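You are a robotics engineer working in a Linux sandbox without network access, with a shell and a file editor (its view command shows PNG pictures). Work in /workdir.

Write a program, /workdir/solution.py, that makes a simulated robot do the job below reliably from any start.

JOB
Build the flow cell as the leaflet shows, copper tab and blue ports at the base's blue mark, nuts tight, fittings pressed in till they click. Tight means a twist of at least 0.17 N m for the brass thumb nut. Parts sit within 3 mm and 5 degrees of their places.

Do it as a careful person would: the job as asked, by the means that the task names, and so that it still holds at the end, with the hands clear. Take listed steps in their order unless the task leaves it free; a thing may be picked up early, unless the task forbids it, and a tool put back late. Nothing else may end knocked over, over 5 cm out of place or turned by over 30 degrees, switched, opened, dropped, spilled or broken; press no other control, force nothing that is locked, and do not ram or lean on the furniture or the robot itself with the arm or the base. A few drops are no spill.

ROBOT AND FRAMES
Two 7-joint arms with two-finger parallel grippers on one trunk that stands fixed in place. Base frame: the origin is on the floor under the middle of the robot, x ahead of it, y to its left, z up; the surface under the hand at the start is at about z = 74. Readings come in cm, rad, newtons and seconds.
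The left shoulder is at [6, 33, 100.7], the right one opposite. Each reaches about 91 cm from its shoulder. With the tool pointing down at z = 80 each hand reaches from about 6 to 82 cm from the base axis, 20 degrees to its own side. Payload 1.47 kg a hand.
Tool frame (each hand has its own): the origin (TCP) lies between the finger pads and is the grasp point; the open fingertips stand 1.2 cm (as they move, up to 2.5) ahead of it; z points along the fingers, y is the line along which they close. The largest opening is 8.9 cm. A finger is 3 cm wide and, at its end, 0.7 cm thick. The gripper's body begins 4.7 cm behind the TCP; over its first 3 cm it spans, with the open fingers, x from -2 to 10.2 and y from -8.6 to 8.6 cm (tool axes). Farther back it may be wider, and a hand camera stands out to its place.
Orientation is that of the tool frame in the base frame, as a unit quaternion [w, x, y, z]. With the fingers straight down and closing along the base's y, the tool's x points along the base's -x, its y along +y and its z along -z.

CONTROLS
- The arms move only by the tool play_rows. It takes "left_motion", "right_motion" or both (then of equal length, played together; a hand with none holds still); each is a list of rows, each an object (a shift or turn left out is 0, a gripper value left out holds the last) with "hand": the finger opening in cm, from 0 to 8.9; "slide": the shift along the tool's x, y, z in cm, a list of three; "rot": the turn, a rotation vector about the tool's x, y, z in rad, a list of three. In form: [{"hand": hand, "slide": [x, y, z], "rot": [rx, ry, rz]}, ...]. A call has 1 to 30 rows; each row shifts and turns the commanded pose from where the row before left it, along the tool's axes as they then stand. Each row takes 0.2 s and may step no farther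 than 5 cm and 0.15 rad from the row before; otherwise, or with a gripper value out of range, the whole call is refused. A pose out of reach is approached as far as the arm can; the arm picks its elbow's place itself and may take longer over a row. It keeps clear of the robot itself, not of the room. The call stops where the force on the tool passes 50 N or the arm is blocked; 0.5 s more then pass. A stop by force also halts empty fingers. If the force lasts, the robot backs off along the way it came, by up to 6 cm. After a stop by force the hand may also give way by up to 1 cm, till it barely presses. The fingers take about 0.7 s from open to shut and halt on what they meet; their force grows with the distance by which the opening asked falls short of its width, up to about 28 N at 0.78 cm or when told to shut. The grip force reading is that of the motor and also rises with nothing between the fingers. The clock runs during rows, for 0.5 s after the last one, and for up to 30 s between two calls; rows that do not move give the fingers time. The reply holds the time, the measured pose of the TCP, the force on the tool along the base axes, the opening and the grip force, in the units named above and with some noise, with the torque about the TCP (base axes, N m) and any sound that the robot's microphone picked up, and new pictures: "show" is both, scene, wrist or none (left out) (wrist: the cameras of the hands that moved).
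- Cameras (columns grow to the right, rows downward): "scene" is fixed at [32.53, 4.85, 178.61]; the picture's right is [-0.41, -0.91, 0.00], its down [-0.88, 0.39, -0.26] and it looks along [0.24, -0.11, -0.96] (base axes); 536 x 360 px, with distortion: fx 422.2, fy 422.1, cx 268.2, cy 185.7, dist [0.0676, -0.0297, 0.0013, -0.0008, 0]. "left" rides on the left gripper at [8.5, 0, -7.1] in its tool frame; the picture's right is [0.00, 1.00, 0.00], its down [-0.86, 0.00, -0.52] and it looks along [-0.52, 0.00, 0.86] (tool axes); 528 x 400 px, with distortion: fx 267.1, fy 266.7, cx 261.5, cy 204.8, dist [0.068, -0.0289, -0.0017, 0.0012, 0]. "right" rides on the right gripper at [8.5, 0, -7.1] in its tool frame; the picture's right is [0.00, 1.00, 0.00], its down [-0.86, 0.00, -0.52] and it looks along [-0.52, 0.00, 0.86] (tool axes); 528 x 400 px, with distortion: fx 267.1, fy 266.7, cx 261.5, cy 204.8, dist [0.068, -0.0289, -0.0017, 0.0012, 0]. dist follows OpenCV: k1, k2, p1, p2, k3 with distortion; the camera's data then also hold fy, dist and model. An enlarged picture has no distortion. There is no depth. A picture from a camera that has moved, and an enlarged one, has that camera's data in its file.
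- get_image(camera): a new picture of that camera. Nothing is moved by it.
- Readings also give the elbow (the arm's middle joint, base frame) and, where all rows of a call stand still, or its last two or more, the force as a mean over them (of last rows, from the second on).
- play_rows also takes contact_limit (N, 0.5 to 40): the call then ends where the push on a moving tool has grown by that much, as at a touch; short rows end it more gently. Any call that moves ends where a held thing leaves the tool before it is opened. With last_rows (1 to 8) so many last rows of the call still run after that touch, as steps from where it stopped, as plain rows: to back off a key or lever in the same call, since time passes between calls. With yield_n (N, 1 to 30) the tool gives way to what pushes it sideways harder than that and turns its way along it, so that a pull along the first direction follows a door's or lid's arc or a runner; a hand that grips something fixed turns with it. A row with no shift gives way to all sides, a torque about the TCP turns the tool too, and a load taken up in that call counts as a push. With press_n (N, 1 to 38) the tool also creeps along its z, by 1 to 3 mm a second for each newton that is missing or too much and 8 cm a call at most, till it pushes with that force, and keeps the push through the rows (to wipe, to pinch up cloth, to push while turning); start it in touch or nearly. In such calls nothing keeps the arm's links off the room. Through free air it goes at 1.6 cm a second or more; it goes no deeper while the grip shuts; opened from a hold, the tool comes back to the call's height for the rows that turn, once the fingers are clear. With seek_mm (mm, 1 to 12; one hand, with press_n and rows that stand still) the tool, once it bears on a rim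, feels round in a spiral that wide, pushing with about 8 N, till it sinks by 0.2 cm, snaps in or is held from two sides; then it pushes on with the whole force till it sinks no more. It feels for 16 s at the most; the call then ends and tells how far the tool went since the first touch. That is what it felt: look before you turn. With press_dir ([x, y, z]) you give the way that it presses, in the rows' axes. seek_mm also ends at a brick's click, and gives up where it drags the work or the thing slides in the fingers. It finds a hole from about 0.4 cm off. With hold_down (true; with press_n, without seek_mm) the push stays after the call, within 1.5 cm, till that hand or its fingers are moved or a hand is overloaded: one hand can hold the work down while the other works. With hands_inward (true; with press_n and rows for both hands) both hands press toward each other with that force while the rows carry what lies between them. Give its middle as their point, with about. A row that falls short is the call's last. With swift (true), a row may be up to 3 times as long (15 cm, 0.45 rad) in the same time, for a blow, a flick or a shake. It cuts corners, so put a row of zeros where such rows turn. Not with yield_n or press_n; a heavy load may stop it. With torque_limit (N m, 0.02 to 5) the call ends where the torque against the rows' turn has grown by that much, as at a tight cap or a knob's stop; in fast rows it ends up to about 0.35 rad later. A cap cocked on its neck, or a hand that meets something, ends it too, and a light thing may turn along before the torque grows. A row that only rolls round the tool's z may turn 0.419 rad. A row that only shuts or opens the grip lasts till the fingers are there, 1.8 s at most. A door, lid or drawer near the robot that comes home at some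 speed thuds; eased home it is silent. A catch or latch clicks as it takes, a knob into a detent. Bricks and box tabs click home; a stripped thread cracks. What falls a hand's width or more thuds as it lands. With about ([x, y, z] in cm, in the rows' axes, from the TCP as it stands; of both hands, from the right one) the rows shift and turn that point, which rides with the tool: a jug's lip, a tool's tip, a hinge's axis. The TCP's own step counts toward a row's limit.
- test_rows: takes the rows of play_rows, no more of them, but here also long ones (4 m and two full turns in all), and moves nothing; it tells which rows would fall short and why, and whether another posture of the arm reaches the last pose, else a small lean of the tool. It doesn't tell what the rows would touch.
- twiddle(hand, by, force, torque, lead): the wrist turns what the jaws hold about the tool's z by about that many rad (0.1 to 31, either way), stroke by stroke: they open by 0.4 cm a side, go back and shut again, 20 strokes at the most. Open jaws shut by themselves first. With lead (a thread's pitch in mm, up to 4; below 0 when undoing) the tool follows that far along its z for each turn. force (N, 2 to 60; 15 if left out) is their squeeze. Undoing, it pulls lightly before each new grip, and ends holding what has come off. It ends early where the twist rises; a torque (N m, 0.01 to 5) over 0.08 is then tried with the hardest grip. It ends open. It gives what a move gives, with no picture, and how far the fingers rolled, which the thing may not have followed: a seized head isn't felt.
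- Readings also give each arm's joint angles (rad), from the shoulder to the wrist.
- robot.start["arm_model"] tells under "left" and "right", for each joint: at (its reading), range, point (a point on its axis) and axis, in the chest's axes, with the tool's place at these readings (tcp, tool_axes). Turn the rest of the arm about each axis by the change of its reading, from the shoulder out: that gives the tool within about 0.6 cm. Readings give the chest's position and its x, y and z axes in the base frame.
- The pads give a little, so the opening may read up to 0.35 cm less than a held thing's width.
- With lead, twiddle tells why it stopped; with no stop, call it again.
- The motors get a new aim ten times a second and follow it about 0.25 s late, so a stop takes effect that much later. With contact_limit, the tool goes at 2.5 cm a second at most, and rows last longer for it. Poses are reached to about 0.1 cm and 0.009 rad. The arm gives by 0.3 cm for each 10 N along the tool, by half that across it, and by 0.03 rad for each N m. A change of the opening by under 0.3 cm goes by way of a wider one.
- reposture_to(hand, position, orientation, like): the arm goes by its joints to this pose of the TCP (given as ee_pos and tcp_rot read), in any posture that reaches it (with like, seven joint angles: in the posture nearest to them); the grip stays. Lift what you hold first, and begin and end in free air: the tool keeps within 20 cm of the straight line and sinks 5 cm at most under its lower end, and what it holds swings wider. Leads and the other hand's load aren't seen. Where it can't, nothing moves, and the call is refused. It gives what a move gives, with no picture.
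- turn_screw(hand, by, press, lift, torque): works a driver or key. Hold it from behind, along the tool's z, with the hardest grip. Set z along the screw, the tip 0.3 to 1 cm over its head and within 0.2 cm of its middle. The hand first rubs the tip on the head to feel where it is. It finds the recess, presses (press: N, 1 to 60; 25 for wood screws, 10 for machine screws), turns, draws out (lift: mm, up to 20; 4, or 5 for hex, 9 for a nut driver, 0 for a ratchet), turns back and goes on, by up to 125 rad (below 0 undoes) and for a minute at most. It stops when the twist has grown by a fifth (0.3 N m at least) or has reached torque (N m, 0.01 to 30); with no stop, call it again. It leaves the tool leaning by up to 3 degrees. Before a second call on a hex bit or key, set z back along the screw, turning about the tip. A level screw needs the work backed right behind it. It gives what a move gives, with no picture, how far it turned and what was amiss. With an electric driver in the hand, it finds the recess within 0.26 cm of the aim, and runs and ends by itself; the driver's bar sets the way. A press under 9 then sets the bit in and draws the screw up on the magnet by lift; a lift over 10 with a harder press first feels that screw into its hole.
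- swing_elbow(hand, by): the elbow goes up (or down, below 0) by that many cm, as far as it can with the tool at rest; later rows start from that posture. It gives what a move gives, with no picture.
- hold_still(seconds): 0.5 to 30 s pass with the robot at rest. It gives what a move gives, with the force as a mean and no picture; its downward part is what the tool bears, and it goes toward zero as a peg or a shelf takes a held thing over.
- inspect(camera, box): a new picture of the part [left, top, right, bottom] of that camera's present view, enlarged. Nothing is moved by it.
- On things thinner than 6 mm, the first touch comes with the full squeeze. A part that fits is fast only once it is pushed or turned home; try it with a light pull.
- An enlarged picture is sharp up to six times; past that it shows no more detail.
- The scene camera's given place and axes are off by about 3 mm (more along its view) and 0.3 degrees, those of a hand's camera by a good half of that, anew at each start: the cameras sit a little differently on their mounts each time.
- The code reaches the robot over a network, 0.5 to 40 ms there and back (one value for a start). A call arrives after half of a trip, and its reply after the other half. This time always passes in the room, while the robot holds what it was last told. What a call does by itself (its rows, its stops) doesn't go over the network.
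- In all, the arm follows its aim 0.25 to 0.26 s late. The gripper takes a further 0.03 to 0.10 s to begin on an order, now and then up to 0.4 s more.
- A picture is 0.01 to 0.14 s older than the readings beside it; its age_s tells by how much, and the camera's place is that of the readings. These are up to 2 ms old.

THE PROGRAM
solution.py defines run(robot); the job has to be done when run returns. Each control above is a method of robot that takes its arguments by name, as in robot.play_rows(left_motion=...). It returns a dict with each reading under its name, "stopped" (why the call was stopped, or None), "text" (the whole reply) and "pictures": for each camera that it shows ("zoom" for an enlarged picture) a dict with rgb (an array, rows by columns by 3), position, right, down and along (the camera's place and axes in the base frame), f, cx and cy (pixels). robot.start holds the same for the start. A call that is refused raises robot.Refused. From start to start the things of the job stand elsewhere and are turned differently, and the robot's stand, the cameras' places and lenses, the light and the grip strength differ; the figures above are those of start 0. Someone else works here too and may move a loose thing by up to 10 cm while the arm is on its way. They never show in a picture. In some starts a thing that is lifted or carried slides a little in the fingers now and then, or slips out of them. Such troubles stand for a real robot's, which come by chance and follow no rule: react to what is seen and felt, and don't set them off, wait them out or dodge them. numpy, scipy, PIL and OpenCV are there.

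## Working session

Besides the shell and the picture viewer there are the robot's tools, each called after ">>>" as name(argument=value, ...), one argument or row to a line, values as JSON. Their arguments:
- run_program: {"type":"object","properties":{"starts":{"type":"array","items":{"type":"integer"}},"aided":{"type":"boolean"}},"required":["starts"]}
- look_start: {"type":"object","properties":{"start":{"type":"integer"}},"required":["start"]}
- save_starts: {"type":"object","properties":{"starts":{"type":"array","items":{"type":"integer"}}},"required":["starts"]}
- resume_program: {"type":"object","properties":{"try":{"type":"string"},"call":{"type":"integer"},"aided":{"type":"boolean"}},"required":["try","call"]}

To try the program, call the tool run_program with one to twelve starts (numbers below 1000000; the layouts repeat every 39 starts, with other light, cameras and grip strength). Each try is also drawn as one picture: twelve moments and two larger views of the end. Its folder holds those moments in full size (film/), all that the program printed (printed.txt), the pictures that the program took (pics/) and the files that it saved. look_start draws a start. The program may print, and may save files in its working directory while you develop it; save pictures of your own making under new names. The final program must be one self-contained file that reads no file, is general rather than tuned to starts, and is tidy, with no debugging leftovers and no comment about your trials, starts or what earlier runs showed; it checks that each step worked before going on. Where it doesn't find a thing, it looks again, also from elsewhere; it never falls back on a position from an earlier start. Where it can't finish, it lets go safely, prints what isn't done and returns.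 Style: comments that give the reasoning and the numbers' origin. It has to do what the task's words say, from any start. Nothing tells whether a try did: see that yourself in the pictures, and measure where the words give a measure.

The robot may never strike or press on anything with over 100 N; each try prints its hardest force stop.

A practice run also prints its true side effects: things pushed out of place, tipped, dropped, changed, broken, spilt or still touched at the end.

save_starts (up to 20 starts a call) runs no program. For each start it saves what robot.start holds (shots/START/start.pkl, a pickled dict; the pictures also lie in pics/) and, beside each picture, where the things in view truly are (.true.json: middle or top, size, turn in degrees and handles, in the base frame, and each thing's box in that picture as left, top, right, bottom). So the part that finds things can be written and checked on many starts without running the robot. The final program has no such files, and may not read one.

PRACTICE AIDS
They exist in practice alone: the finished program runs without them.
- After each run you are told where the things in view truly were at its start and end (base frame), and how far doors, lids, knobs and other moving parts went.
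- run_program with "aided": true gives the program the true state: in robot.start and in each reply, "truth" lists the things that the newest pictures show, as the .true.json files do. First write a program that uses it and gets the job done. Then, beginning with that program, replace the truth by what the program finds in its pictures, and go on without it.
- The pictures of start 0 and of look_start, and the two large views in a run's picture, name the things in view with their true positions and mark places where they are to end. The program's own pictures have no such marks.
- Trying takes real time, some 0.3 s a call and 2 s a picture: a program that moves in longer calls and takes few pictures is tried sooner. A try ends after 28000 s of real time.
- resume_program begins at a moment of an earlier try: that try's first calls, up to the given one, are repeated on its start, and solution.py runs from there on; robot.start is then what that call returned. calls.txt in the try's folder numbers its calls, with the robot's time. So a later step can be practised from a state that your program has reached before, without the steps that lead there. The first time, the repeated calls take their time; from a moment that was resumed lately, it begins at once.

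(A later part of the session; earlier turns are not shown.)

```bash
cd /workdir && ls src tools dev && wc -l src/*.py && cat src/p6_plan.py
```

```text
dev:
e1.py
e10.py
e2.py
e3.py
e4.py
e5.py
e6.py
e7.py
e8.py
e9.py
extra.py
hook.py
inject.py
lib0.py

src:
p1_shapes.py
p2_vision.py
p3_finding.py
p4_strays.py
p5_arm.py
p6_plan.py
p7_bench.py
p8_job.py

tools:
case.py
dry.py
ed.py
ev.sh
geo.py
ls.sh
mk.sh
mock.py
mockall.sh
off.py
pic.py
pk.py
sheet.py
smoke.py
   383 src/p1_shapes.py
   236 src/p2_vision.py
   247 src/p3_finding.py
   204 src/p4_strays.py
   277 src/p5_arm.py
   233 src/p6_plan.py
   356 src/p7_bench.py
   283 src/p8_job.py
  2219 total


# ---------------------------------------------------------------------------------------------
# Choosing grasps
# ---------------------------------------------------------------------------------------------

# Pitches of the tool in degrees.  A pitched tool reaches up to 14 cm farther.  A thing taken
# lying at 55 degrees is upright at 35 degrees the other way, with the hand just off the bench.
DIRECT, FETCH = (0, 4, 8), (0, 8, 16, 24, 32, 45, 55)
UPRIGHT_REACH = 69.5  # from the shoulder, with the fingers straight down and some bend in the elbow
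CLEAR = 0.15          # the gap that the hand keeps in a usual grasp
FLATTEST = np.cos(57 * DEG)  # pitched farther, the gripper's body lies on the bench
GRAZE = -0.1          # the gap still taken once a plan is under way; it is within a picture's error


class Grasp:
    """A tool pose on a thing, with the width between the pads there, how awkward it is, the gap
    that the hand has to keep, and how far the fingers stand out under the thing's foot."""

    def __init__(self, thing, T, width, cost, margin):
        self.T, self.hold, self.width, self.cost, self.margin = T, inverse(T) @ thing.T, width, cost, margin
        self.under = -place(inverse(self.hold), hand_points(round(width, 1))[0])[:, 2].min()


def is_level(thing):
    return tilt(thing.T) < 1 * DEG


def is_lying(thing):
    return not thing.kind.period and abs(tilt(thing.T) - np.pi / 2) < 12 * DEG


def grasp_pose(point, lowest, yaw, pitch, width):
    """The tool pose with the fingertips' lowest corner at a given height, at which the pads
    meet a thing on a level line that has a given point for its middle."""
    tip, lean, depth = finger_tip(width), abs(pitch) + 1e-9, point[2] - lowest
    behind = min(depth * np.tan(lean), 3.9)
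    ahead = min(depth / np.tan(lean), 3.0 / np.cos(lean) - behind)
    along = np.copysign(1, pitch) * (tip * np.sin(lean) - 1.5 * np.cos(lean) + (ahead - behind) / 2)
    z = lowest + tip * np.cos(lean) + 1.5 * np.sin(lean)
    return pose(point[0], point[1], z, yaw) @ pose(x=-along) @ tool(0, pitch)


def usual_grasps(thing, pitches):
    """Grasps across the middle of a level thing, or of a round one on its side.  The least pitch
    that will do is the best."""
    kind, T = thing.kind, thing.T
    for pitch in {side * pitch * DEG for pitch in pitches for side in (1, -1)}:
        if is_lying(thing):  # also off its middle, for the fingers to pass something or the bench
            points, lowest = kind.middle + np.array([0, 0.3, 0.85, -0.8]), thing.middle()[2] - kind.width / 2 + 0.1
            yaws = np.arctan2(T[1, 2], T[0, 2]) + np.array([0, np.pi])
        elif is_level(thing):
            points = [max(kind.middle, kind.tips + 0.4)]
            lowest = T[2, 3] + kind.tips - (kind.tips > 1) * min(0.4, 1.5 * np.sin(abs(pitch)))
            yaws = heading(T) + np.arange(0, 2 * np.pi - 1e-6, np.pi if kind.period else 15 * DEG)
        else:
            return
        for z, yaw in itertools.product(points, yaws):
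            G = grasp_pose(place(T, UP * z), max(lowest, TABLE + 0.02), yaw, pitch, kind.width)
            yield Grasp(thing, G, kind.width, 1.2 * np.sqrt(abs(pitch) / DEG) + 2 * abs(z - points[0]), CLEAR)


def odd_grasps(thing):
    """Any grasp that the fingers can get on a thing that is tilted or hemmed in."""
    kind, T = thing.kind, thing.T
    stances, depths = [(pitch, 0) for pitch in (0, 12, -12, 24, -24, 35, -35, 45, 55)], [0.8, 0.5, 0.33]
    if kind.period:
        depths.append(0.13)  # a round thing would squirt out of so shallow a grip
    else:
        stances += [(pitch, aside) for pitch in (0, 12) for aside in (-1.0, 1.0)]  # by the edge of the pads
        T = T @ pose(yaw=np.arctan2(T[2, 1], T[2, 0]))  # so that one of its closing lines is level
    for point, axis, width in kind.grips():
        point, axis = place(T, point), T[:3, :3] @ axis
        if abs(axis[2]) > np.sin(47 * DEG):
            continue
        frame, up = pose(*point), unit(UP - axis[2] * axis)
        frame[:3, :3] = np.c_[np.cross(axis, up), axis, up]
        for yaw, (pitch, aside), depth in itertools.product((0, np.pi), stances, depths):
            G = frame @ grasp_pose((0, 0, 0), -depth, yaw, pitch * DEG, width) @ pose(aside)
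            hand = place(G, np.concatenate(hand_points(round(opening_for(width), 1))))
            if not overhang(G, width) and distances(hand, thing.blocks()).min() > 0.1:
                # Best are an upright hand, a deep grip near the middle and little to fall when set down.
                grasp = Grasp(thing, G, width, 0.012 * abs(pitch) + 1.5 * abs(axis[2]) + abs(aside), GRAZE / 2)
                grasp.cost += (2 * (0.8 - depth) + 0.25 * np.linalg.norm(point - thing.middle())
                               + 0.4 * (width != kind.width) + np.clip(grasp.under, 0, 1))
                yield grasp


def on_bench(kind, T):
    """T, raised or lowered so that the thing just touches the bench."""
    return raised(T, TABLE - box_points(kind.shape.blocks_at(T), 0.5)[:, 2].min())


def turned_round(at, attitude=np.eye(4), count=8):
    return [at @ pose(yaw=yaw) @ attitude for yaw in np.arange(count) * 2 * np.pi / count]


def upright_poses(thing, at):
    """On the rails a plate has to lie along them; on the bench any heading will do."""
    return turned_round(at, count=2 if at[2, 3] > TABLE else 8) if thing.kind.period else thing.kind.alike(at)


def halfway_poses(thing, at):
    """For a thing that the hand cannot turn upright in one go: on its side if it is round, else
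    tipped so little that it falls flat when it is let go."""
    kind = thing.kind
    if kind.period:
        turns = [step(turn=40 * DEG * np.array(axis)) for axis in ((1, 0, 0), (-1, 0, 0), (0, 1, 0), (0, -1, 0))]
    else:
        level = -np.arctan2(thing.T[2, 1], thing.T[2, 0])
        turns = [step(turn=(0, np.pi / 2, 0)) @ pose(z=-kind.middle, yaw=level + spin)
                 for spin in np.arange(12) * 30 * DEG]
    return [T for turn in turns for T in turned_round(on_bench(kind, at @ turn) @ inverse(turn), turn)]


def rod_reach(base, arm):
    return max(apart(base @ pose(x, y), pose(*arm.chain.points[0])) for x, y in RODS)


def nearer_place(base, arm, fixtures, parts):
    """Where to draw the base for its rods to be within the arm's reach: not far, not turned by
    much, touching nothing on the way, and leaving the parts round it room for the fingers."""
    outline, choices = box_points(BASE.shape.blocks[:1], 0.6), []

    def gaps(T, things):
        return np.array([distances(place(T, outline), thing.blocks(), 4.0).min() for thing in things])

    least = np.minimum(gaps(base, fixtures + parts) - 0.05, 0.5)
    for length, bearing, turn in itertools.product(np.arange(0.5, 4.6, 0.4), np.arange(120, 285, 15) * DEG,
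                                                   np.arange(-24, 25, 8) * DEG):
        way = [pose(share * length * np.cos(bearing), share * length * np.sin(bearing)) @ base
               @ pose(yaw=share * turn) for share in (0.33, 0.67, 1)]
        beyond = max(0, rod_reach(way[-1], arm) - UPRIGHT_REACH)
        if beyond < 0.4 and all((gaps(T, fixtures + parts) > least).all() for T in way):
            crowding = ((4.0 - gaps(way[-1], parts)) ** 2).sum() + 5 * np.maximum(1 - gaps(way[-1], fixtures), 0).sum()
            choices.append((0.3 * length + abs(turn) + crowding + 20 * beyond, way[-1]))
    if not choices:
        raise Trouble('the base is out of reach and there is no room to draw it nearer')
    return min(choices, key=lambda choice: choice[0])[1]


class Planner:
    """Finds ways to take a thing and put it elsewhere, among the other things as they now stand."""

    def __init__(self, others):
        self.blocks, self.rated = blocks_of(others), {}

    def rate(self, arm, T, opening, margin=CLEAR):
        """What it costs to come down on a tool pose from the height of travel (infinite where that
        cannot be done), and the joint angles up there."""
        key = arm.name, (T.round(2) + 0.0).tobytes(), opening, margin
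        if key not in self.rated:
            self.rated[key] = np.inf, None
            over = drawn_back(T, 3.5)
            gap = hand_gap(T, opening, self.blocks) if -T[2, 2] > FLATTEST else -np.inf
            if gap > margin and all(hand_gap(S, opening, self.blocks) > margin for S in (
                    drawn_back(T, 1), drawn_back(T, 2.5), raised(over, 1.5), raised(over, 5.5))):
                angles = arm.posture([at_height(over, max(TRAVEL, over[2, 3])), T], self.blocks)
                if angles is not None:
                    cost = 2 * max(0, 1 - gap) + 0.3 * abs(angles[2]) + 0.1 * angles[6] ** 2
                    self.rated[key] = cost, angles
        return self.rated[key]

    def put(self, arm, kind, hold, width, targets, margin=CLEAR):
        """The best of some targets for a thing that lies in the tool as hold says, or None.  Where
        the fingers stand out under it, it falls the rest, which a fitting on its spigot does not bear."""
        def cost(target):
            T = target @ inverse(hold)
            fall = 0.15 if kind in FITTINGS.values() and tilt(target) < 0.1 else 1.0
            if -T[2, 2] < FLATTEST or overhang(T, width) > fall:
                return np.inf
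            return self.rate(arm, T, opening_for(width, letting_go=True), margin)[0] + overhang(T, width)

        best = min(targets, key=cost, default=None)
        return best if best is not None and cost(best) < np.inf else None

    def transfer(self, kind, grasps, targets, arms):
        """The best arm and grasp with which a thing can be brought to one of the targets, or None."""
        best, least = None, np.inf
        for grasp, arm in itertools.product(sorted(grasps, key=lambda grasp: grasp.cost), arms):
            cost = grasp.cost + 3 * arms.index(arm)
            if cost < least and any(-target[2, :3] @ grasp.hold[2, :3] > FLATTEST for target in targets):
                cost += self.rate(arm, grasp.T, opening_for(grasp.width), grasp.margin)[0]
                if (cost < least and hand_gap(grasp.T, grasp.width, self.blocks) > GRAZE
                        and self.put(arm, kind, grasp.hold, grasp.width, targets) is not None):
                    best, least = (arm, grasp), cost
        return best

    def free_places(self, thing, slots):
        """Where a thing can be set down upright with room round it, nearest first."""
        kind = thing.kind
        outline = box_points(kind.shape.blocks, 0.8)
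        size = np.linalg.norm(outline[:, :2], axis=1).max()
        rails = [raised(slot.T, RAIL_TOP) for slot in slots if kind in PLATES]
        for T in sorted(rails, key=lambda T: apart(T, thing.T)):
            if distances(place(raised(T, 0.25), outline), self.blocks).min() > 0.2:
                yield T
        bench = [pose(x, y, TABLE) for x in range(36, 68, 4) for y in range(-40, 21, 4)]
        for T in sorted(bench, key=lambda T: apart(T, thing.T)):
            if distances(place(T, [(0, 0, 0.5), (0, 0, 3)]), self.blocks, 12.0).min() > size + 3:
                yield T

    def detour(self, thing, targets, slots, arms):
        """An arm, a grasp and the poses at which to set a thing down, so that the first of the
        arms can go on from there; or None."""
        kind = thing.kind

        def goes_on(T, pitches, goals):
            return self.transfer(kind, usual_grasps(Thing(kind, T), pitches), goals, arms[:1])

        def upright(at):
            return [T for T in upright_poses(thing, at) if not kind.period or goes_on(T, [0], targets)]

        def halfway(at):
            return [T for T in halfway_poses(thing, at) if kind.period or goes_on(T, FETCH[-1:], kind.alike(at))]

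        def places(slots, near, count):
            free = (T for T in self.free_places(kind, slots, near) if apart(T, thing.T) > 2 or not is_level(thing))
            return itertools.islice((T for T in free if goes_on(T, [0], targets)), count)

        def stages():
            for poses, slots_, near, count in ((upright, slots, thing.T, 4), (upright, [], HANDY, 3), (upright, [], thing.T, 4),
                                               (halfway, [], HANDY, 4), (halfway, [], thing.T, 4)):
                if poses is upright or not is_level(thing):
                    yield from map(poses, places(slots_, near, count))

        for grasps in (usual_grasps(thing, FETCH), odd_grasps(thing)):
            grasps = list(grasps)
            for stops in stages() if self.transfer(kind, grasps, None, arms) else []:
                way = self.transfer(kind, grasps, stops, arms)
                if way:
                    return *way, stops
        return None
```

```bash
cd /workdir && cat src/p7_bench.py
```

```text
# ---------------------------------------------------------------------------------------------
# The bench: what stands where, and how the hands take things and set them down
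# ---------------------------------------------------------------------------------------------

# Camera places 44 cm over the bench and the tool's pitch there; each picture covers 52 x 40 cm.
STATIONS = [(44, -33, 15), (60, -31, 15), (72, -32, 24), (68, 5, 22), (58, 6, 15), (44, 5, 15)]


class Bench:
    def __init__(self, robot):
        self.last_seen = {}  # for each kind, where a part of it last went missing
        self.right = Arm(robot, 'right', pose(36, -28, 102) @ tool(0), self.last_seen)
        self.left = Arm(robot, 'left', pose(25, 42, 105) @ tool(-30 * DEG), self.last_seen)
        self.room, self.slots, self.loose, self.base, self.grey = {}, [], [], None, None
        self.built = {}  # the parts in the cell by their index in PARTS, posed in the base's frame
        self.surveys, self.missing = 0, 0

    def part(self, index):
        return Thing(self.built[index].kind, self.base @ self.built[index].T)

    def cell(self):
        return [] if self.base is None else [Thing(BASE, self.base), *map(self.part, self.built)]

    def things(self, but=None):
        return [t for t in [*self.room.values(), *self.slots, *self.cell(), *self.loose] if t is not but]

    # ----- looking -----

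    def park(self, arm):
        if apart(arm.T, arm.rest) > 2 and not arm.go([arm.rest], blocks_of(self.things())):
            raise Trouble(f'the {arm.name} arm has no free way to its place of rest')

    def use(self, arm):
        """Takes the other arm out of this one's way."""
        self.park(self.left if arm is self.right else self.right)

    def go(self, arm, poses):
        self.use(arm)
        if arm.opening < 8.5:  # open fingers hide the least
            arm.grip(8.9)
        return arm.go(poses, blocks_of(self.things()))

    def overview(self, arm, stations):
        """Pictures from high up; in each survey they are taken from somewhat different places."""
        views, (shift, yaw) = [], [(-3, -15 * DEG), (0, 0), (3, 20 * DEG)][self.surveys % 3]
        for x, y, pitch in stations:
            if self.go(arm, [pose(x + shift, y + aside, 118) @ tool(yaw, pitch * DEG) @ pose(-8.5, 0, 7.1)
                             for aside in (0, 4, 8, 12)]):
                views.append(arm.picture([99, 0, 429, 250]))  # the part that the fingers leave free
        if not views:
            raise Trouble('no place was found to look from')
        return views

    def around(self, T, size):
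        """Pictures of a box on the bench from 25 cm, one from each side that the arm gets to."""
        arm, views = self.right, []
        for side in heading(T) + np.arange(4) * np.pi / 2:
            if self.go(arm, [pose(*T[:2, 3], TABLE + 3, side + turn * DEG)
                             @ pose(25 * np.sin(slant * DEG), 0, 25 * np.cos(slant * DEG))
                             @ tool(0, pitch * DEG) @ pose(-8.5, 0, 7.1)
                             for turn in (0, 25, -25, 45, -45) for slant, pitch in ((38, 0), (28, 14), (22, 24))]):
                views.append(arm.look(place(at_height(T, TABLE), patch(0, 0, size[2], size))))
        return views

    def look_at(self, arm, *things):
        """A close picture of some things, from where the hand is."""
        points = np.concatenate([place(t.T, t.kind.shape.edges[:, 0]) for t in things])
        return [arm.look(np.r_[points + [0.8, 0.8, 0], points - [0.8, 0.8, 0]])]

    def measure(self, views, thing, spread, axes=None):
        """A thing's pose and score in some pictures, with all the others as what may hide it."""
        others = self.things() + [arm.held() for arm in (self.right, self.left) if arm.load]
        others = [t for t in others if t.kind is not thing.kind or not np.allclose(t.T, thing.T, atol=0.01)]
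        return Finder(views, self.grey, others).again(thing, np.asarray(spread, float), axes)

    def measure_cell(self, views, spread=level_spread(0.15, 0.015)):
        """Once the end plate is on, it hides most of the base; it has 0.07 cm of play on the rods."""
        scores = []
        if LID in self.built:
            lid = self.measure(views, self.part(LID), spread)
            self.base, spread, scores = at_height(lid.T, TABLE), level_spread(0.04, 0.006), [lid.score]
        base = self.measure(views, self.cell()[0], spread)
        if max(scores + [base.score]) < 0.35:
            raise Trouble('the base is not where it was')
        self.base = base.T

    def measure_load(self, views, arm):
        """Measures the part in the fingers, and tells whether it has slid there; the pads leave it
        three ways to move.  A small part's size says little about its distance from the camera,
        so it is taken to sit where it was grasped, or straight below, while the picture allows."""
        held = arm.held()
        sideways = 0.03 if held.kind in SMALL else 0.12
        near, far = (self.measure(views, held, [x, 0.06, z, 0.005, turn, 0.005], arm.T)
                     for x, z, turn in ((sideways, 0.12, 0.02), (0.6, 0.6, 0.2)))
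        best = far if far.score > near.score + 0.15 else near
        if best.score < 0.45:  # well-seated parts score 0.55 or more, keeled ones under 0.4
            raise Trouble(f'the {held.kind.name} does not sit in the fingers as it should')
        arm.load.T = inverse(arm.T) @ best.T
        return best is far or np.linalg.norm(difference(held.T, best.T)[:3]) > 0.3

    # ----- the survey -----

    def find_fixture(self, kind, found):
        if not found:
            raise Trouble(f'the {kind.name} was not found')
        self.room[kind] = max(found, key=lambda thing: thing.score)

    def study_base(self, views):
        """Finds the bare base and its blue mark, and how the camera sits on its mount."""
        found = Finder(views, self.grey, self.room.values()).level_things(BASE, TABLE, 4)
        if not found:
            raise Trouble('the base was not found')
        T = max(found, key=lambda thing: thing.score).T
        finder = Finder(self.around(T, (6.5, 4.7, 4.2)) + views, self.grey)
        T = finder.fitted(BASE, T, level_spread(0.3, 0.02)).T
        T, self.right.mount, _ = fit_mount(finder.views, BASE.shape, T, self.right.mount)
        mark, T = max(((finder.blue_mark(S) or 0, S) for S in (T, T @ pose(yaw=np.pi))), key=lambda pair: pair[0])
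        if mark < 0.15:
            raise Trouble("the base's blue mark was not seen")
        self.base = T

    def find_cell(self, views):
        """Finds the cell again; it may have been shifted, or a part may have fallen on it.
        Returns the close pictures of it."""
        def refitted(T):
            parts = {index: Thing(part.kind, T @ part.T) for index, part in self.built.items()}
            return Finder(views, self.grey, parts.values()).again(parts.get(LID, Thing(BASE, T)), spread)

        finder, spread = Finder(views, self.grey, self.room.values()), level_spread(0.2, 0.02)
        found = (finder.end_plates(TABLE + LAYERS[LID][1]) if LID in self.built else
                 finder.level_things(BASE, TABLE, 4))
        places = [at_height(t.T, TABLE) @ pose(yaw=np.pi * (t.T[:2, 0] @ self.base[:2, 0] < 0))
                  for t in found if apart(t.T, self.base) < 12]
        self.base = at_height(max(map(refitted, [self.base, *places]), key=lambda thing: thing.score).T, TABLE)
        close = self.around(self.base, (9, 9, 4.2))
        self.measure_cell(close + views)
        return close

    def find_parts(self, views):
        """The parts that are still to be built in, as far as they stand or lie in a usual way."""
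        finder = Finder(views, self.grey, [t for t in self.room.values() if t.kind is not HOLDER] + self.cell())
        wanted, parts = self.wanted(), []

        def seek(kinds, search):
            if any(kind in wanted for kind in kinds):
                parts.extend(finder.keep(search(), wanted))

        seek([END_PLATE], lambda: finder.end_plates(TABLE))
        seek(PLATES, lambda: finder.plates(TABLE + RAIL_TOP) + (finder.plates(TABLE) if self.slots else []))
        self.slots = self.slots or [Thing(SLOT, at_height(t.T, TABLE)) for t in parts if t.kind in PLATES]
        finder.known += self.slots
        holders = [holder for holder in finder.level_things(HOLDER, TABLE, 8) if holder.score > 0.6]
        self.room.update({HOLDER: holder for holder in finder.keep(holders, [HOLDER])})
        seek([FELT], lambda: finder.felts(TABLE))
        for kind in (NUT, *FITTINGS.values()):
            seek([kind], lambda: finder.round_things(kind))
        return parts

    def wanted(self, found=()):
        """The kinds of the parts that are neither in the cell nor among these."""
        kinds = [kind for index, (kind, _) in enumerate(PARTS) if index not in self.built]
        for thing in found:
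            kinds.remove(thing.kind)
        return kinds

    def examine(self, kind, T, reach, views=(), guesses=()):
        """Looks from all sides for a part that may lie in any attitude within reach of a place, and
        notes it.  A match that is off to one side gets a look of its own."""
        self.last_seen[kind] = T
        for _ in range(2):
            views = self.around(pose(*T[:3, 3], 45 * DEG), (min(reach + 4, 9),) * 2 + (3,)) + list(views)
            thing = StrayFinder(views, self.grey, self.things()).stray(kind, T[:3, 3], reach, guesses)
            if thing is None:
                return False
            if apart(thing.T, T) < 5:
                break
            T, reach, guesses = thing.T, 3, [thing.T]
        thing.T, thing.fallen = settled(thing), True
        self.loose.append(thing)
        return True

    def account_for(self, found, views):
        """Sets what a survey has found against what was known.  Whatever is new, moved or missing
        may have fallen, and its attitude cannot be told from far above."""
        def same(a, b):
            return a.kind is b.kind and apart(a.T, b.T) < 0.5 and abs(tilt(a.T) - tilt(b.T)) < 0.1

        former = self.loose
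        self.loose = [t for t in found if any(same(t, old) and not old.fallen for old in former)]
        changed = [t for t in found if t not in self.loose]
        # Those that were there before may be covered now; the look before their grasp will tell.
        for old in former:
            if not old.fallen and old.kind in self.wanted(self.loose + changed) and not any(same(old, t) for t in found):
                self.loose.append(old)
        for thing in changed + [old for old in former if old.fallen]:
            if thing.kind in self.wanted(self.loose) and not any(same(thing, t) for t in self.loose):
                self.examine(thing.kind, thing.T, 3, views, [thing.T])
        for kind in dict.fromkeys(self.wanted(self.loose)):
            due = [self.base @ spot for part, spot in PARTS[len(self.built):][:1] if part is kind]
            self.examine(kind, self.last_seen.get(kind, self.base), 70, views, due)

    def survey(self):
        """Finds the room, the cell and all parts that are still to be built in."""
        self.surveys += 1
        arm = self.right
        if WALL not in self.room:  # the elbow works close to it; tipping the hand is safe before that
            arm.slide(pose(*arm.T[:3, 3]) @ step(turn=(-15 * DEG, 0, 0)) @ tool(np.pi - 0.2 * (self.surveys - 1)))
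            self.find_fixture(WALL, Finder([arm.picture([0, 0, *PICTURE])], None).wall())
        views = self.overview(arm, STATIONS)
        if APPARATUS not in self.room:
            # Most of what the pictures show is bench.
            self.grey = np.median(np.concatenate([v.rgb[::4, ::4].reshape(-1, 3) for v in views]), axis=0)
            self.find_fixture(WALL, Finder(views, self.grey).wall())
            self.find_fixture(LEAFLET, Finder(views, self.grey).leaflet())
            self.find_fixture(APPARATUS, Finder(self.overview(self.left, [(63, 20, 24)]), self.grey).apparatus())
        if self.base is None:
            self.study_base(views)
            self.loose = self.find_parts(views)
        else:
            close = self.find_cell(views)
            self.account_for(self.find_parts(views), close + views)
        missing, before = self.wanted(self.loose), self.missing
        self.missing = len(missing)
        if len(missing) > before:  # it may be in the way; if it stays unseen, its step will tell
            raise Trouble(f'a {missing[0].name} is not seen')

    # ----- taking and setting down -----

    def choose(self, kind, targets):
        """A part, an arm, a grasp, and where to set it down first if it can't go straight in.
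        One that has fallen comes first, since it may be in the way."""
        arms, shoulder = [self.right, self.left], pose(*self.right.chain.points[0])
        things = sorted((t for t in self.loose if t.kind is kind), key=lambda t: apart(t.T, shoulder))
        if not things:
            raise Trouble(f'no {kind.name} was found')
        for fallen in (True, False):
            planners = [(t, Planner(self.things(but=t))) for t in things if t.fallen == fallen]
            for thing, planner in planners:
                way = is_level(thing) and planner.transfer(kind, usual_grasps(thing, DIRECT), targets, arms[:1])
                if way:
                    return thing, *way, None
            for thing, planner in planners:
                way = planner.detour(thing, targets, self.slots, arms)
                if way:
                    return thing, *way
        raise Trouble(f'there is no room to grasp the {kind.name}')

    def come_over(self, arm, T, opening, but=None):
        """Goes to the height of travel over a tool pose, in a posture that is good down there."""
        self.use(arm)
        angles = Planner(self.things(but)).rate(arm, T, opening, GRAZE)[1]
        if angles is None:
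            raise Trouble(f'the {arm.name} hand has no room at {T[:3, 3].round()}')
        over = drawn_back(T, 3.5)
        way = difference(arm.T, at_height(over, arm.T[2, 3]))
        there = np.abs(way * [1, 1, 1, 10, 10, 10]).max() < 1 and np.abs(angles - arm.angles).max() < 0.4
        if not there and not arm.travel(at_height(over, max(TRAVEL, over[2, 3])), angles, blocks_of(self.things())):
            raise Trouble(f'the {arm.name} arm has no free way to {T[:3, 3].round()}')

    def come_down(self, arm, T):
        arm.slide(drawn_back(T, 3.5))
        if arm.slide(T, pace=0.35, guard=5) and arm.T[2, 3] > T[2, 3] + 0.2:
            raise Trouble(f'the {arm.name} hand met something on its way down')

    def pick(self, arm, thing, grasp):
        T = thing.T @ inverse(grasp.hold)
        self.come_down(arm, T)
        if thing.kind.height < 0.5 and grasp.under < 0.2:
            arm.sink(T[2, 3] - 0.3, 0.05, guard=2.5)  # the pads hold a thin plate only from its very floor
        arm.pinch(grasp.width, thing.kind.name)
        hold = inverse(arm.T) @ thing.T
        hold[1, 3] = grasp.hold[1, 3]  # the fingers have centred it
        arm.load = Thing(thing.kind, hold)
        self.loose.remove(thing)
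        arm.slide(raised(arm.T, 1.2), pace=0.3)
        arm.rise()

    def take(self, kind, targets):
        """Ends with a part in the right hand, held so that it can be put at one of the targets."""
        for _ in range(8):
            thing, arm, grasp, stops = self.choose(kind, targets)
            opening = opening_for(grasp.width)
            self.come_over(arm, grasp.T, opening, but=thing)
            roomy = Planner(self.things(but=thing)).rate(arm, grasp.T, opening + 0.5, 0.3)[0] < np.inf
            arm.grip(opening + 0.5 * roomy)
            seen = self.measure(self.look_at(arm, thing), thing, level_spread(0.35, 0.05), pose())
            if seen.score < 0.4:
                self.loose.remove(thing)
                self.last_seen[kind] = thing.T
                raise Trouble(f'the {kind.name} is not where it was')
            thing.T = seen.T
            T = thing.T @ inverse(grasp.hold)
            gap = hand_gap(T, arm.opening, blocks_of(self.things(but=thing)))
            if apart(T, grasp.T) < 0.7 and gap > max(grasp.margin - CLEAR, GRAZE):
                self.pick(arm, thing, grasp)
                if stops is None:
                    return
                thing = self.set_down(arm, stops, sure=is_level(thing))
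                if thing.fallen:
                    self.loose.remove(thing)
                    if not self.examine(kind, thing.T, 6, guesses=[thing.T]):
                        raise Trouble(f'the {kind.name} is not where it was set down')
        raise Trouble(f'the {kind.name} could not be brought within reach')

    def carry_over(self, arm, targets):
        """Carries the load over the best of some targets, which it returns."""
        target = Planner(self.things()).put(arm, arm.load.kind, arm.load.T, arm.span, targets, GRAZE)
        if target is None:
            raise Trouble(f'the {arm.load.kind.name} cannot be put down as it is held')
        self.come_over(arm, target @ inverse(arm.load.T), opening_for(arm.span, letting_go=True))
        return target

    def set_down(self, arm, targets, sure=False):
        """Returns the part, marked as fallen unless it is sure to stay just as it is put."""
        target, hold = self.carry_over(arm, targets), arm.load.T
        try:
            slid = self.measure_load(self.look_at(arm, arm.held()), arm)
            target, hold = self.carry_over(arm, targets) if slid else target, arm.load.T
        except Trouble:  # however it hangs, the descent ends where it touches
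            if not arm.load:
                raise
            slid = True
        put = target @ inverse(hold)
        put = raised(put, overhang(put, arm.span))
        arm.slide(raised(put, 6))
        if not arm.slide(raised(put, 0.7), pace=0.45, guard=4):
            arm.slide(raised(put, -0.5), pace=0.07, guard=2.5)
        thing = Thing(arm.load.kind, target)
        thing.fallen = slid or not sure
        self.loose.append(thing)
        arm.release()
        return thing

    def get_clear(self):
        """Sets down what the hands hold, upright if that can be done, and lifts them."""
        for arm in (self.right, self.left):
            if arm.load:
                arm.rise()
                held, planner = arm.held(), Planner(self.things())

                def as_held(thing, at):
                    T = on_bench(thing.kind, pose(*at[:2, 3] - thing.T[:2, 3]) @ thing.T)
                    return turned_round(at, inverse(at) @ raised(T, overhang(T @ inverse(arm.load.T), arm.span)))

                for poses, slots in ((upright_poses, self.slots), (halfway_poses, []), (as_held, [])):
                    targets = [T for at in itertools.islice(planner.free_places(held, slots), 5) for T in poses(held, at)]
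                    if planner.put(arm, held.kind, arm.load.T, arm.span, targets, GRAZE) is not None:
                        break
                self.set_down(arm, targets)
            if arm.span:
                arm.release()
            if arm.T[2, 3] < TRAVEL - 3:
                arm.slide(drawn_back(arm.T, 3), pace=0.5)
            arm.rise()
```

```bash
cd /workdir && cat src/p8_job.py
```

```text
# ---------------------------------------------------------------------------------------------
# The leaflet's steps
# ---------------------------------------------------------------------------------------------

HOVER = 84.2   # a part's foot, when it is measured over the cell: clear of rods and fittings
PITCH = 0.1    # of the M6 rods' thread
TORQUE = 0.22  # N m; 0.17 is asked for, and the wrist reads torques to about 0.03
# Offsets in the tool's axes at which a hole is tried; one takes a part within about 0.07 cm.
SPOTS = [(0, 0), (-0.1, 0), (0.1, 0), (-0.05, 0.09), (-0.05, -0.09), (0.05, 0.09), (0.05, -0.09), (-0.2, 0), (0.2, 0)]
# How far a nut turns from the start of its thread until it meets the end plate.
ALL_THE_WAY = (NUT_START - CELL_TOP) / PITCH * 2 * np.pi


class Job(Bench):
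    def __init__(self, robot):
        super().__init__(robot)
        self.turned, self.tight = {}, False  # how far each nut has been turned; whether all are tight

    def draw_base_near(self):
        """Nuts are turned with the fingers straight down.  If a rod stands too far out for that,
        the base is drawn nearer, as little as will do."""
        arm, planner = self.right, Planner(self.things())
        goal = nearer_place(self.base, arm, [*self.room.values(), *self.slots], self.loose)
        top = max([3.0] + [part.T[2, 3] + part.kind.height for part in self.built.values()])
        handle = self.part(LID) if LID in self.built else Thing(PIN_PAIR, self.base @ pose(z=top, yaw=np.pi / 2))
        opening = opening_for(handle.kind.width) + 0.3
        grasp = min(usual_grasps(handle, FETCH), key=lambda g: g.cost + planner.rate(arm, g.T, opening)[0])
        hold = inverse(grasp.T) @ self.base
        self.come_over(arm, grasp.T, opening)
        arm.grip(opening)
        self.measure_cell(self.look_at(arm, self.cell()[0]))
        self.come_down(arm, self.base @ inverse(hold))
        arm.pinch(grasp.width, handle.kind.name)
        arm.slide(goal @ inverse(hold), pace=0.2, give=25)
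        self.base = pose(*(arm.T @ hold)[:2, 3], TABLE, heading(arm.T @ hold))
        arm.release()
        self.measure_cell(self.look_at(arm, self.cell()[0]), level_spread(0.4, 0.08))  # pins slip along the pads

    # ----- putting a part in -----

    def aim(self, spot):
        """Holds the load over its spot in the cell, measures both in one picture, and returns the
        tool pose that seats it."""
        arm, kind = self.right, self.right.load.kind
        spot = inverse(self.base) @ self.carry_over(arm, kind.alike(self.base @ spot))
        arm.slide(at_height(self.base @ spot, HOVER) @ inverse(arm.load.T))
        views = self.look_at(arm, self.cell()[0], arm.held())
        slid = self.measure_load(views, arm)
        self.measure_cell(views)
        put = self.base @ spot @ inverse(arm.load.T)
        if kind in FITTINGS.values():  # the ports are in the end plate, wherever its play has left it
            lid = self.part(LID)
            put = self.measure(views, lid, level_spread(0.07, 0.01)).T @ inverse(lid.T) @ put
        gap = hand_gap(put, opening_for(arm.span, letting_go=True), blocks_of(self.things()))
        if gap < GRAZE or slid and kind in SMALL:
            raise Trouble(f'the {kind.name} has slid in the fingers')
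        return put

    def poise(self, T):
        """Goes exactly to a pose just over the first touch, and tells whether the way was free."""
        arm = self.right
        arm.slide(at_height(T, max(arm.T[2, 3], T[2, 3])), pace=0.3)
        if arm.T[2, 3] > T[2, 3] + 0.2 and arm.slide(T, pace=0.5, guard=5):
            return False
        for _ in range(2):
            if apart(arm.T, T) > 0.06:
                arm.slide(T)
        return True

    def lower(self, put, entry):
        """Lowers a flat part until it bears, slowly from where it may first touch (entry: how far
        over its seat that is).  The tapers of pins and rods take up what is left of the error, if
        the arm gives way.  Returns how far short of the seat it came to rest."""
        arm = self.right
        if self.poise(raised(put, entry + 0.3)) and not arm.sink(put[2, 3] + entry - 0.7, 0.1):
            arm.sink(put[2, 3] - 0.35, 0.2)
        return arm.T[2, 3] - put[2, 3]

    def feel_in(self, put, entry):
        """A nut or fitting keels over in the fingers if it is pushed on a rim with some 7 N.  So
        the mouth is felt for with 3 N, spot by spot, before it is pushed on; tells whether it was found."""
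        arm = self.right
        for dx, dy in SPOTS:
            T = raised(put, entry) @ pose(dx, dy)
            if not self.poise(raised(T, 0.25)):
                break
            if not arm.sink(T[2, 3] - 0.4, 0.07, guard=3) or arm.T[2, 3] < T[2, 3] - 0.35:
                arm.sink(put[2, 3] - 0.35, 0.15)
                return True
        return False

    def settle(self, put):
        """A part that has stopped on a taper goes on once the arm has given way."""
        arm = self.right
        for _ in range(3):
            before = arm.T[2, 3]
            arm.sink(put[2, 3] - 0.35, 0.1)
            if arm.T[2, 3] > before - 0.08:
                break
        return arm.T[2, 3] - put[2, 3]

    def build_in(self, index, seat):
        """Takes a part and brings it to its spot in the cell; seat does the last centimetres
        and tells whether that worked."""
        arm, (kind, spot) = self.right, PARTS[index]
        self.take(kind, kind.alike(self.base @ spot))
        for attempt in range(4):
            if seat(self.aim(spot), attempt):
                self.built[index] = Thing(kind, spot)
                arm.release()
                return
            arm.slide(raised(arm.T, 1), pace=0.3)
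            arm.rise(TRAVEL - 3)
        raise Trouble(f'the {kind.name} does not go into its place')

    def check_part(self, index):
        """Looks whether a part has stayed in its place."""
        views = self.look_at(self.right, self.cell()[0], self.part(index))
        self.measure_cell(views)
        if self.measure(views, self.part(index), [0.06, 0.06, 0.2, 0, 0, 0.01]).score < 0.3:
            raise Trouble(f'the {self.built.pop(index).kind.name} is not in its place')

    # ----- the stack -----

    def stack(self, index):
        arm, (kind, foot) = self.right, LAYERS[index]
        entry = {FELT: 0.7, END_PLATE: ROD_TOP - foot}.get(kind, PIN_TOP - foot)

        def seat(put, attempt):
            # Fingertips that reach round a thin plate come to rest on the layer below it.
            allowed = 0.15 + overhang(raised(put, -foot), kind.width)
            if self.lower(put, entry) > allowed and self.settle(put) > allowed and attempt:
                arm.press(6, seek_mm=2)
                arm.sink(put[2, 3] - 0.35, 0.2)
            return -0.25 < arm.T[2, 3] - put[2, 3] < allowed

        for thing, T in itertools.product(self.loose, kind.alike(self.base @ pose(z=foot))):
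            if thing.kind is kind and np.abs(difference(T, thing.T) * [1, 1, 1, 3, 3, 3]).max() < 0.18:
                self.loose.remove(thing)  # it has slipped from the fingers right into its place
                self.built[index] = Thing(kind, pose(z=foot))
                return
        self.build_in(index, seat)
        self.check_part(index)

    # ----- the nuts -----

    def turn_nut(self, index, by):
        """Turns a nut by that much at most, and tells whether it got tight."""
        arm, planner, nut, opening = self.right, Planner(self.things()), self.part(index), 3.6
        grasp = min(usual_grasps(nut, [0]), key=lambda g: planner.rate(arm, g.T, opening, GRAZE)[0])
        self.come_over(arm, grasp.T, opening)
        arm.grip(opening)
        self.measure_cell(self.look_at(arm, self.cell()[0], nut))
        self.come_down(arm, self.part(index).T @ inverse(grasp.hold))
        nut = self.built.pop(index)  # it counts as there again once the fingers have felt it
        arm.pinch(NUT.width, NUT.name)
        self.built[index] = nut
        arm.call('twiddle', hand='right', by=float(by), lead=10 * PITCH, torque=TORQUE)
        self.turned[index] += float(re.search(r'rolled: (\S+)', arm.text)[1])
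        nut.T = at_height(nut.T, max(CELL_TOP, NUT_START - self.turned[index] / (2 * np.pi) * PITCH))
        stalled = re.search(r'too hard.* about (\S+) N m', arm.text)
        tight = 'torque asked' in arm.text or bool(stalled) and float(stalled[1]) >= 0.2
        arm.span = 0.0  # twiddle ends open
        arm.slide(raised(arm.T, 2.5), pace=0.5)
        arm.rise()
        if tight and self.turned[index] < ALL_THE_WAY - 2 * np.pi:
            raise Trouble('a nut turns hard before it is down')
        if self.turned[index] > ALL_THE_WAY + 8 * np.pi:
            del self.built[index]
            raise Trouble('a nut spins without taking the thread')
        return tight

    def turn_left(self, index):
        """The rods stand outside the stack, so a nut that pressed before the others are on would
        tip the end plate up over their threads.  Each is first run down to 0.13 cm over it."""
        return ALL_THE_WAY - 0.13 / PITCH * 2 * np.pi - self.turned[index]

    def screw_on(self, index):
        def seat(put, attempt):
            if self.feel_in(put, ROD_TOP - NUT_START) and self.right.T[2, 3] > put[2, 3] + 0.12:
                self.settle(put)
            return abs(self.right.T[2, 3] - put[2, 3]) < 0.25

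        if index not in self.built:
            self.turned[index], self.tight = 0.0, False
            self.build_in(index, seat)
        self.turn_nut(index, self.turn_left(index))

    def tighten(self):
        """Tightens crosswise.  Each nut relieves the others, so it goes round until none yields."""
        firm = 0
        for index in itertools.islice(itertools.cycle(NUTS), 24):
            before = self.turned[index]
            tight = self.turn_nut(index, 31)
            firm = 0 if not tight else firm + 1 if self.turned[index] - before < 0.3 else 1
            if firm == len(NUTS):
                self.tight = True
                return
        raise Trouble('the nuts do not get tight')

    # ----- the fittings -----

    def press_in(self, index):
        arm = self.right

        def seat(put, attempt):
            def latched():
                return arm.sounds[before:][-1:] in (['snap'], ['click'])

            before = len(arm.sounds)
            for force in (6, 10, 16) if self.feel_in(put, BODY[0]) else ():
                if not latched():
                    arm.press(force)
            return latched()

        self.build_in(index, seat)
        self.check_part(index)

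    def press_home(self):
        """A fitting that is knocked pops out of its catch, by too little to be seen; so after a pop
        each one is pressed down with the shut fingertips."""
        arm, heard = self.right, len(self.right.sounds)
        for index in PLUGS:
            def over(turn):
                return self.part(index).T @ pose(z=PARTS[index][0].height + finger_tip(0) + 0.8) @ tool(turn)

            planner = Planner(self.things())
            turn = min(np.arange(8) * 45 * DEG, key=lambda turn: planner.rate(arm, over(turn), 0.0)[0])
            self.come_over(arm, over(turn), 0.0)
            self.measure_cell(self.look_at(arm, self.cell()[0]))
            arm.grip(0.0)
            self.come_down(arm, over(turn))
            if not arm.sink(over(turn)[2, 3] - 1.3, 0.1, guard=4, give=10):
                raise Trouble(f'a {self.built.pop(index).kind.name} is not in its port')
            arm.press(16)
            arm.rise()
        del arm.sounds[:heard]

    # ----- the whole -----

    def to_do(self):
        """The steps that are left, in the leaflet's order."""
        if self.base is not None and not self.tight and rod_reach(self.base, self.right) > UPRIGHT_REACH + 0.6:
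            yield 'bring the base within reach', self.draw_base_near
        for index, (kind, _) in enumerate(PARTS):
            if index == PLUGS[0] and not self.tight:
                yield 'tighten the nuts', self.tighten
            if index not in self.built or index in NUTS and self.turn_left(index) > 3:
                action = self.screw_on if index in NUTS else self.press_in if index in PLUGS else self.stack
                yield f'part {index + 1} ({kind.name})', functools.partial(action, index)
        if 'pop' in self.right.sounds:
            yield 'press the fittings home', self.press_home

    def work(self):
        """After a mishap it gets clear, looks at everything anew and goes on from there, until one
        step has taken ten tries."""
        tries, name, in_doubt = collections.Counter(), 'survey', True
        while any(self.to_do()) and tries[name] < 10:
            try:
                if in_doubt:
                    self.get_clear()
                    self.survey()
                name, action = next(self.to_do())
                action()
                in_doubt = False
            except Trouble as trouble:
                print(f'{trouble}; looking again')
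                in_doubt = True
            tries[name] += 1


def run(robot):
    job = Job(robot)
    job.work()
    try:
        job.get_clear()
        job.park(job.right)
    except Trouble as trouble:
        print(trouble)
    left = [name for name, _ in job.to_do()]
    print('Not done: ' + '; '.join(left) if left else 'The cell is built.')
```

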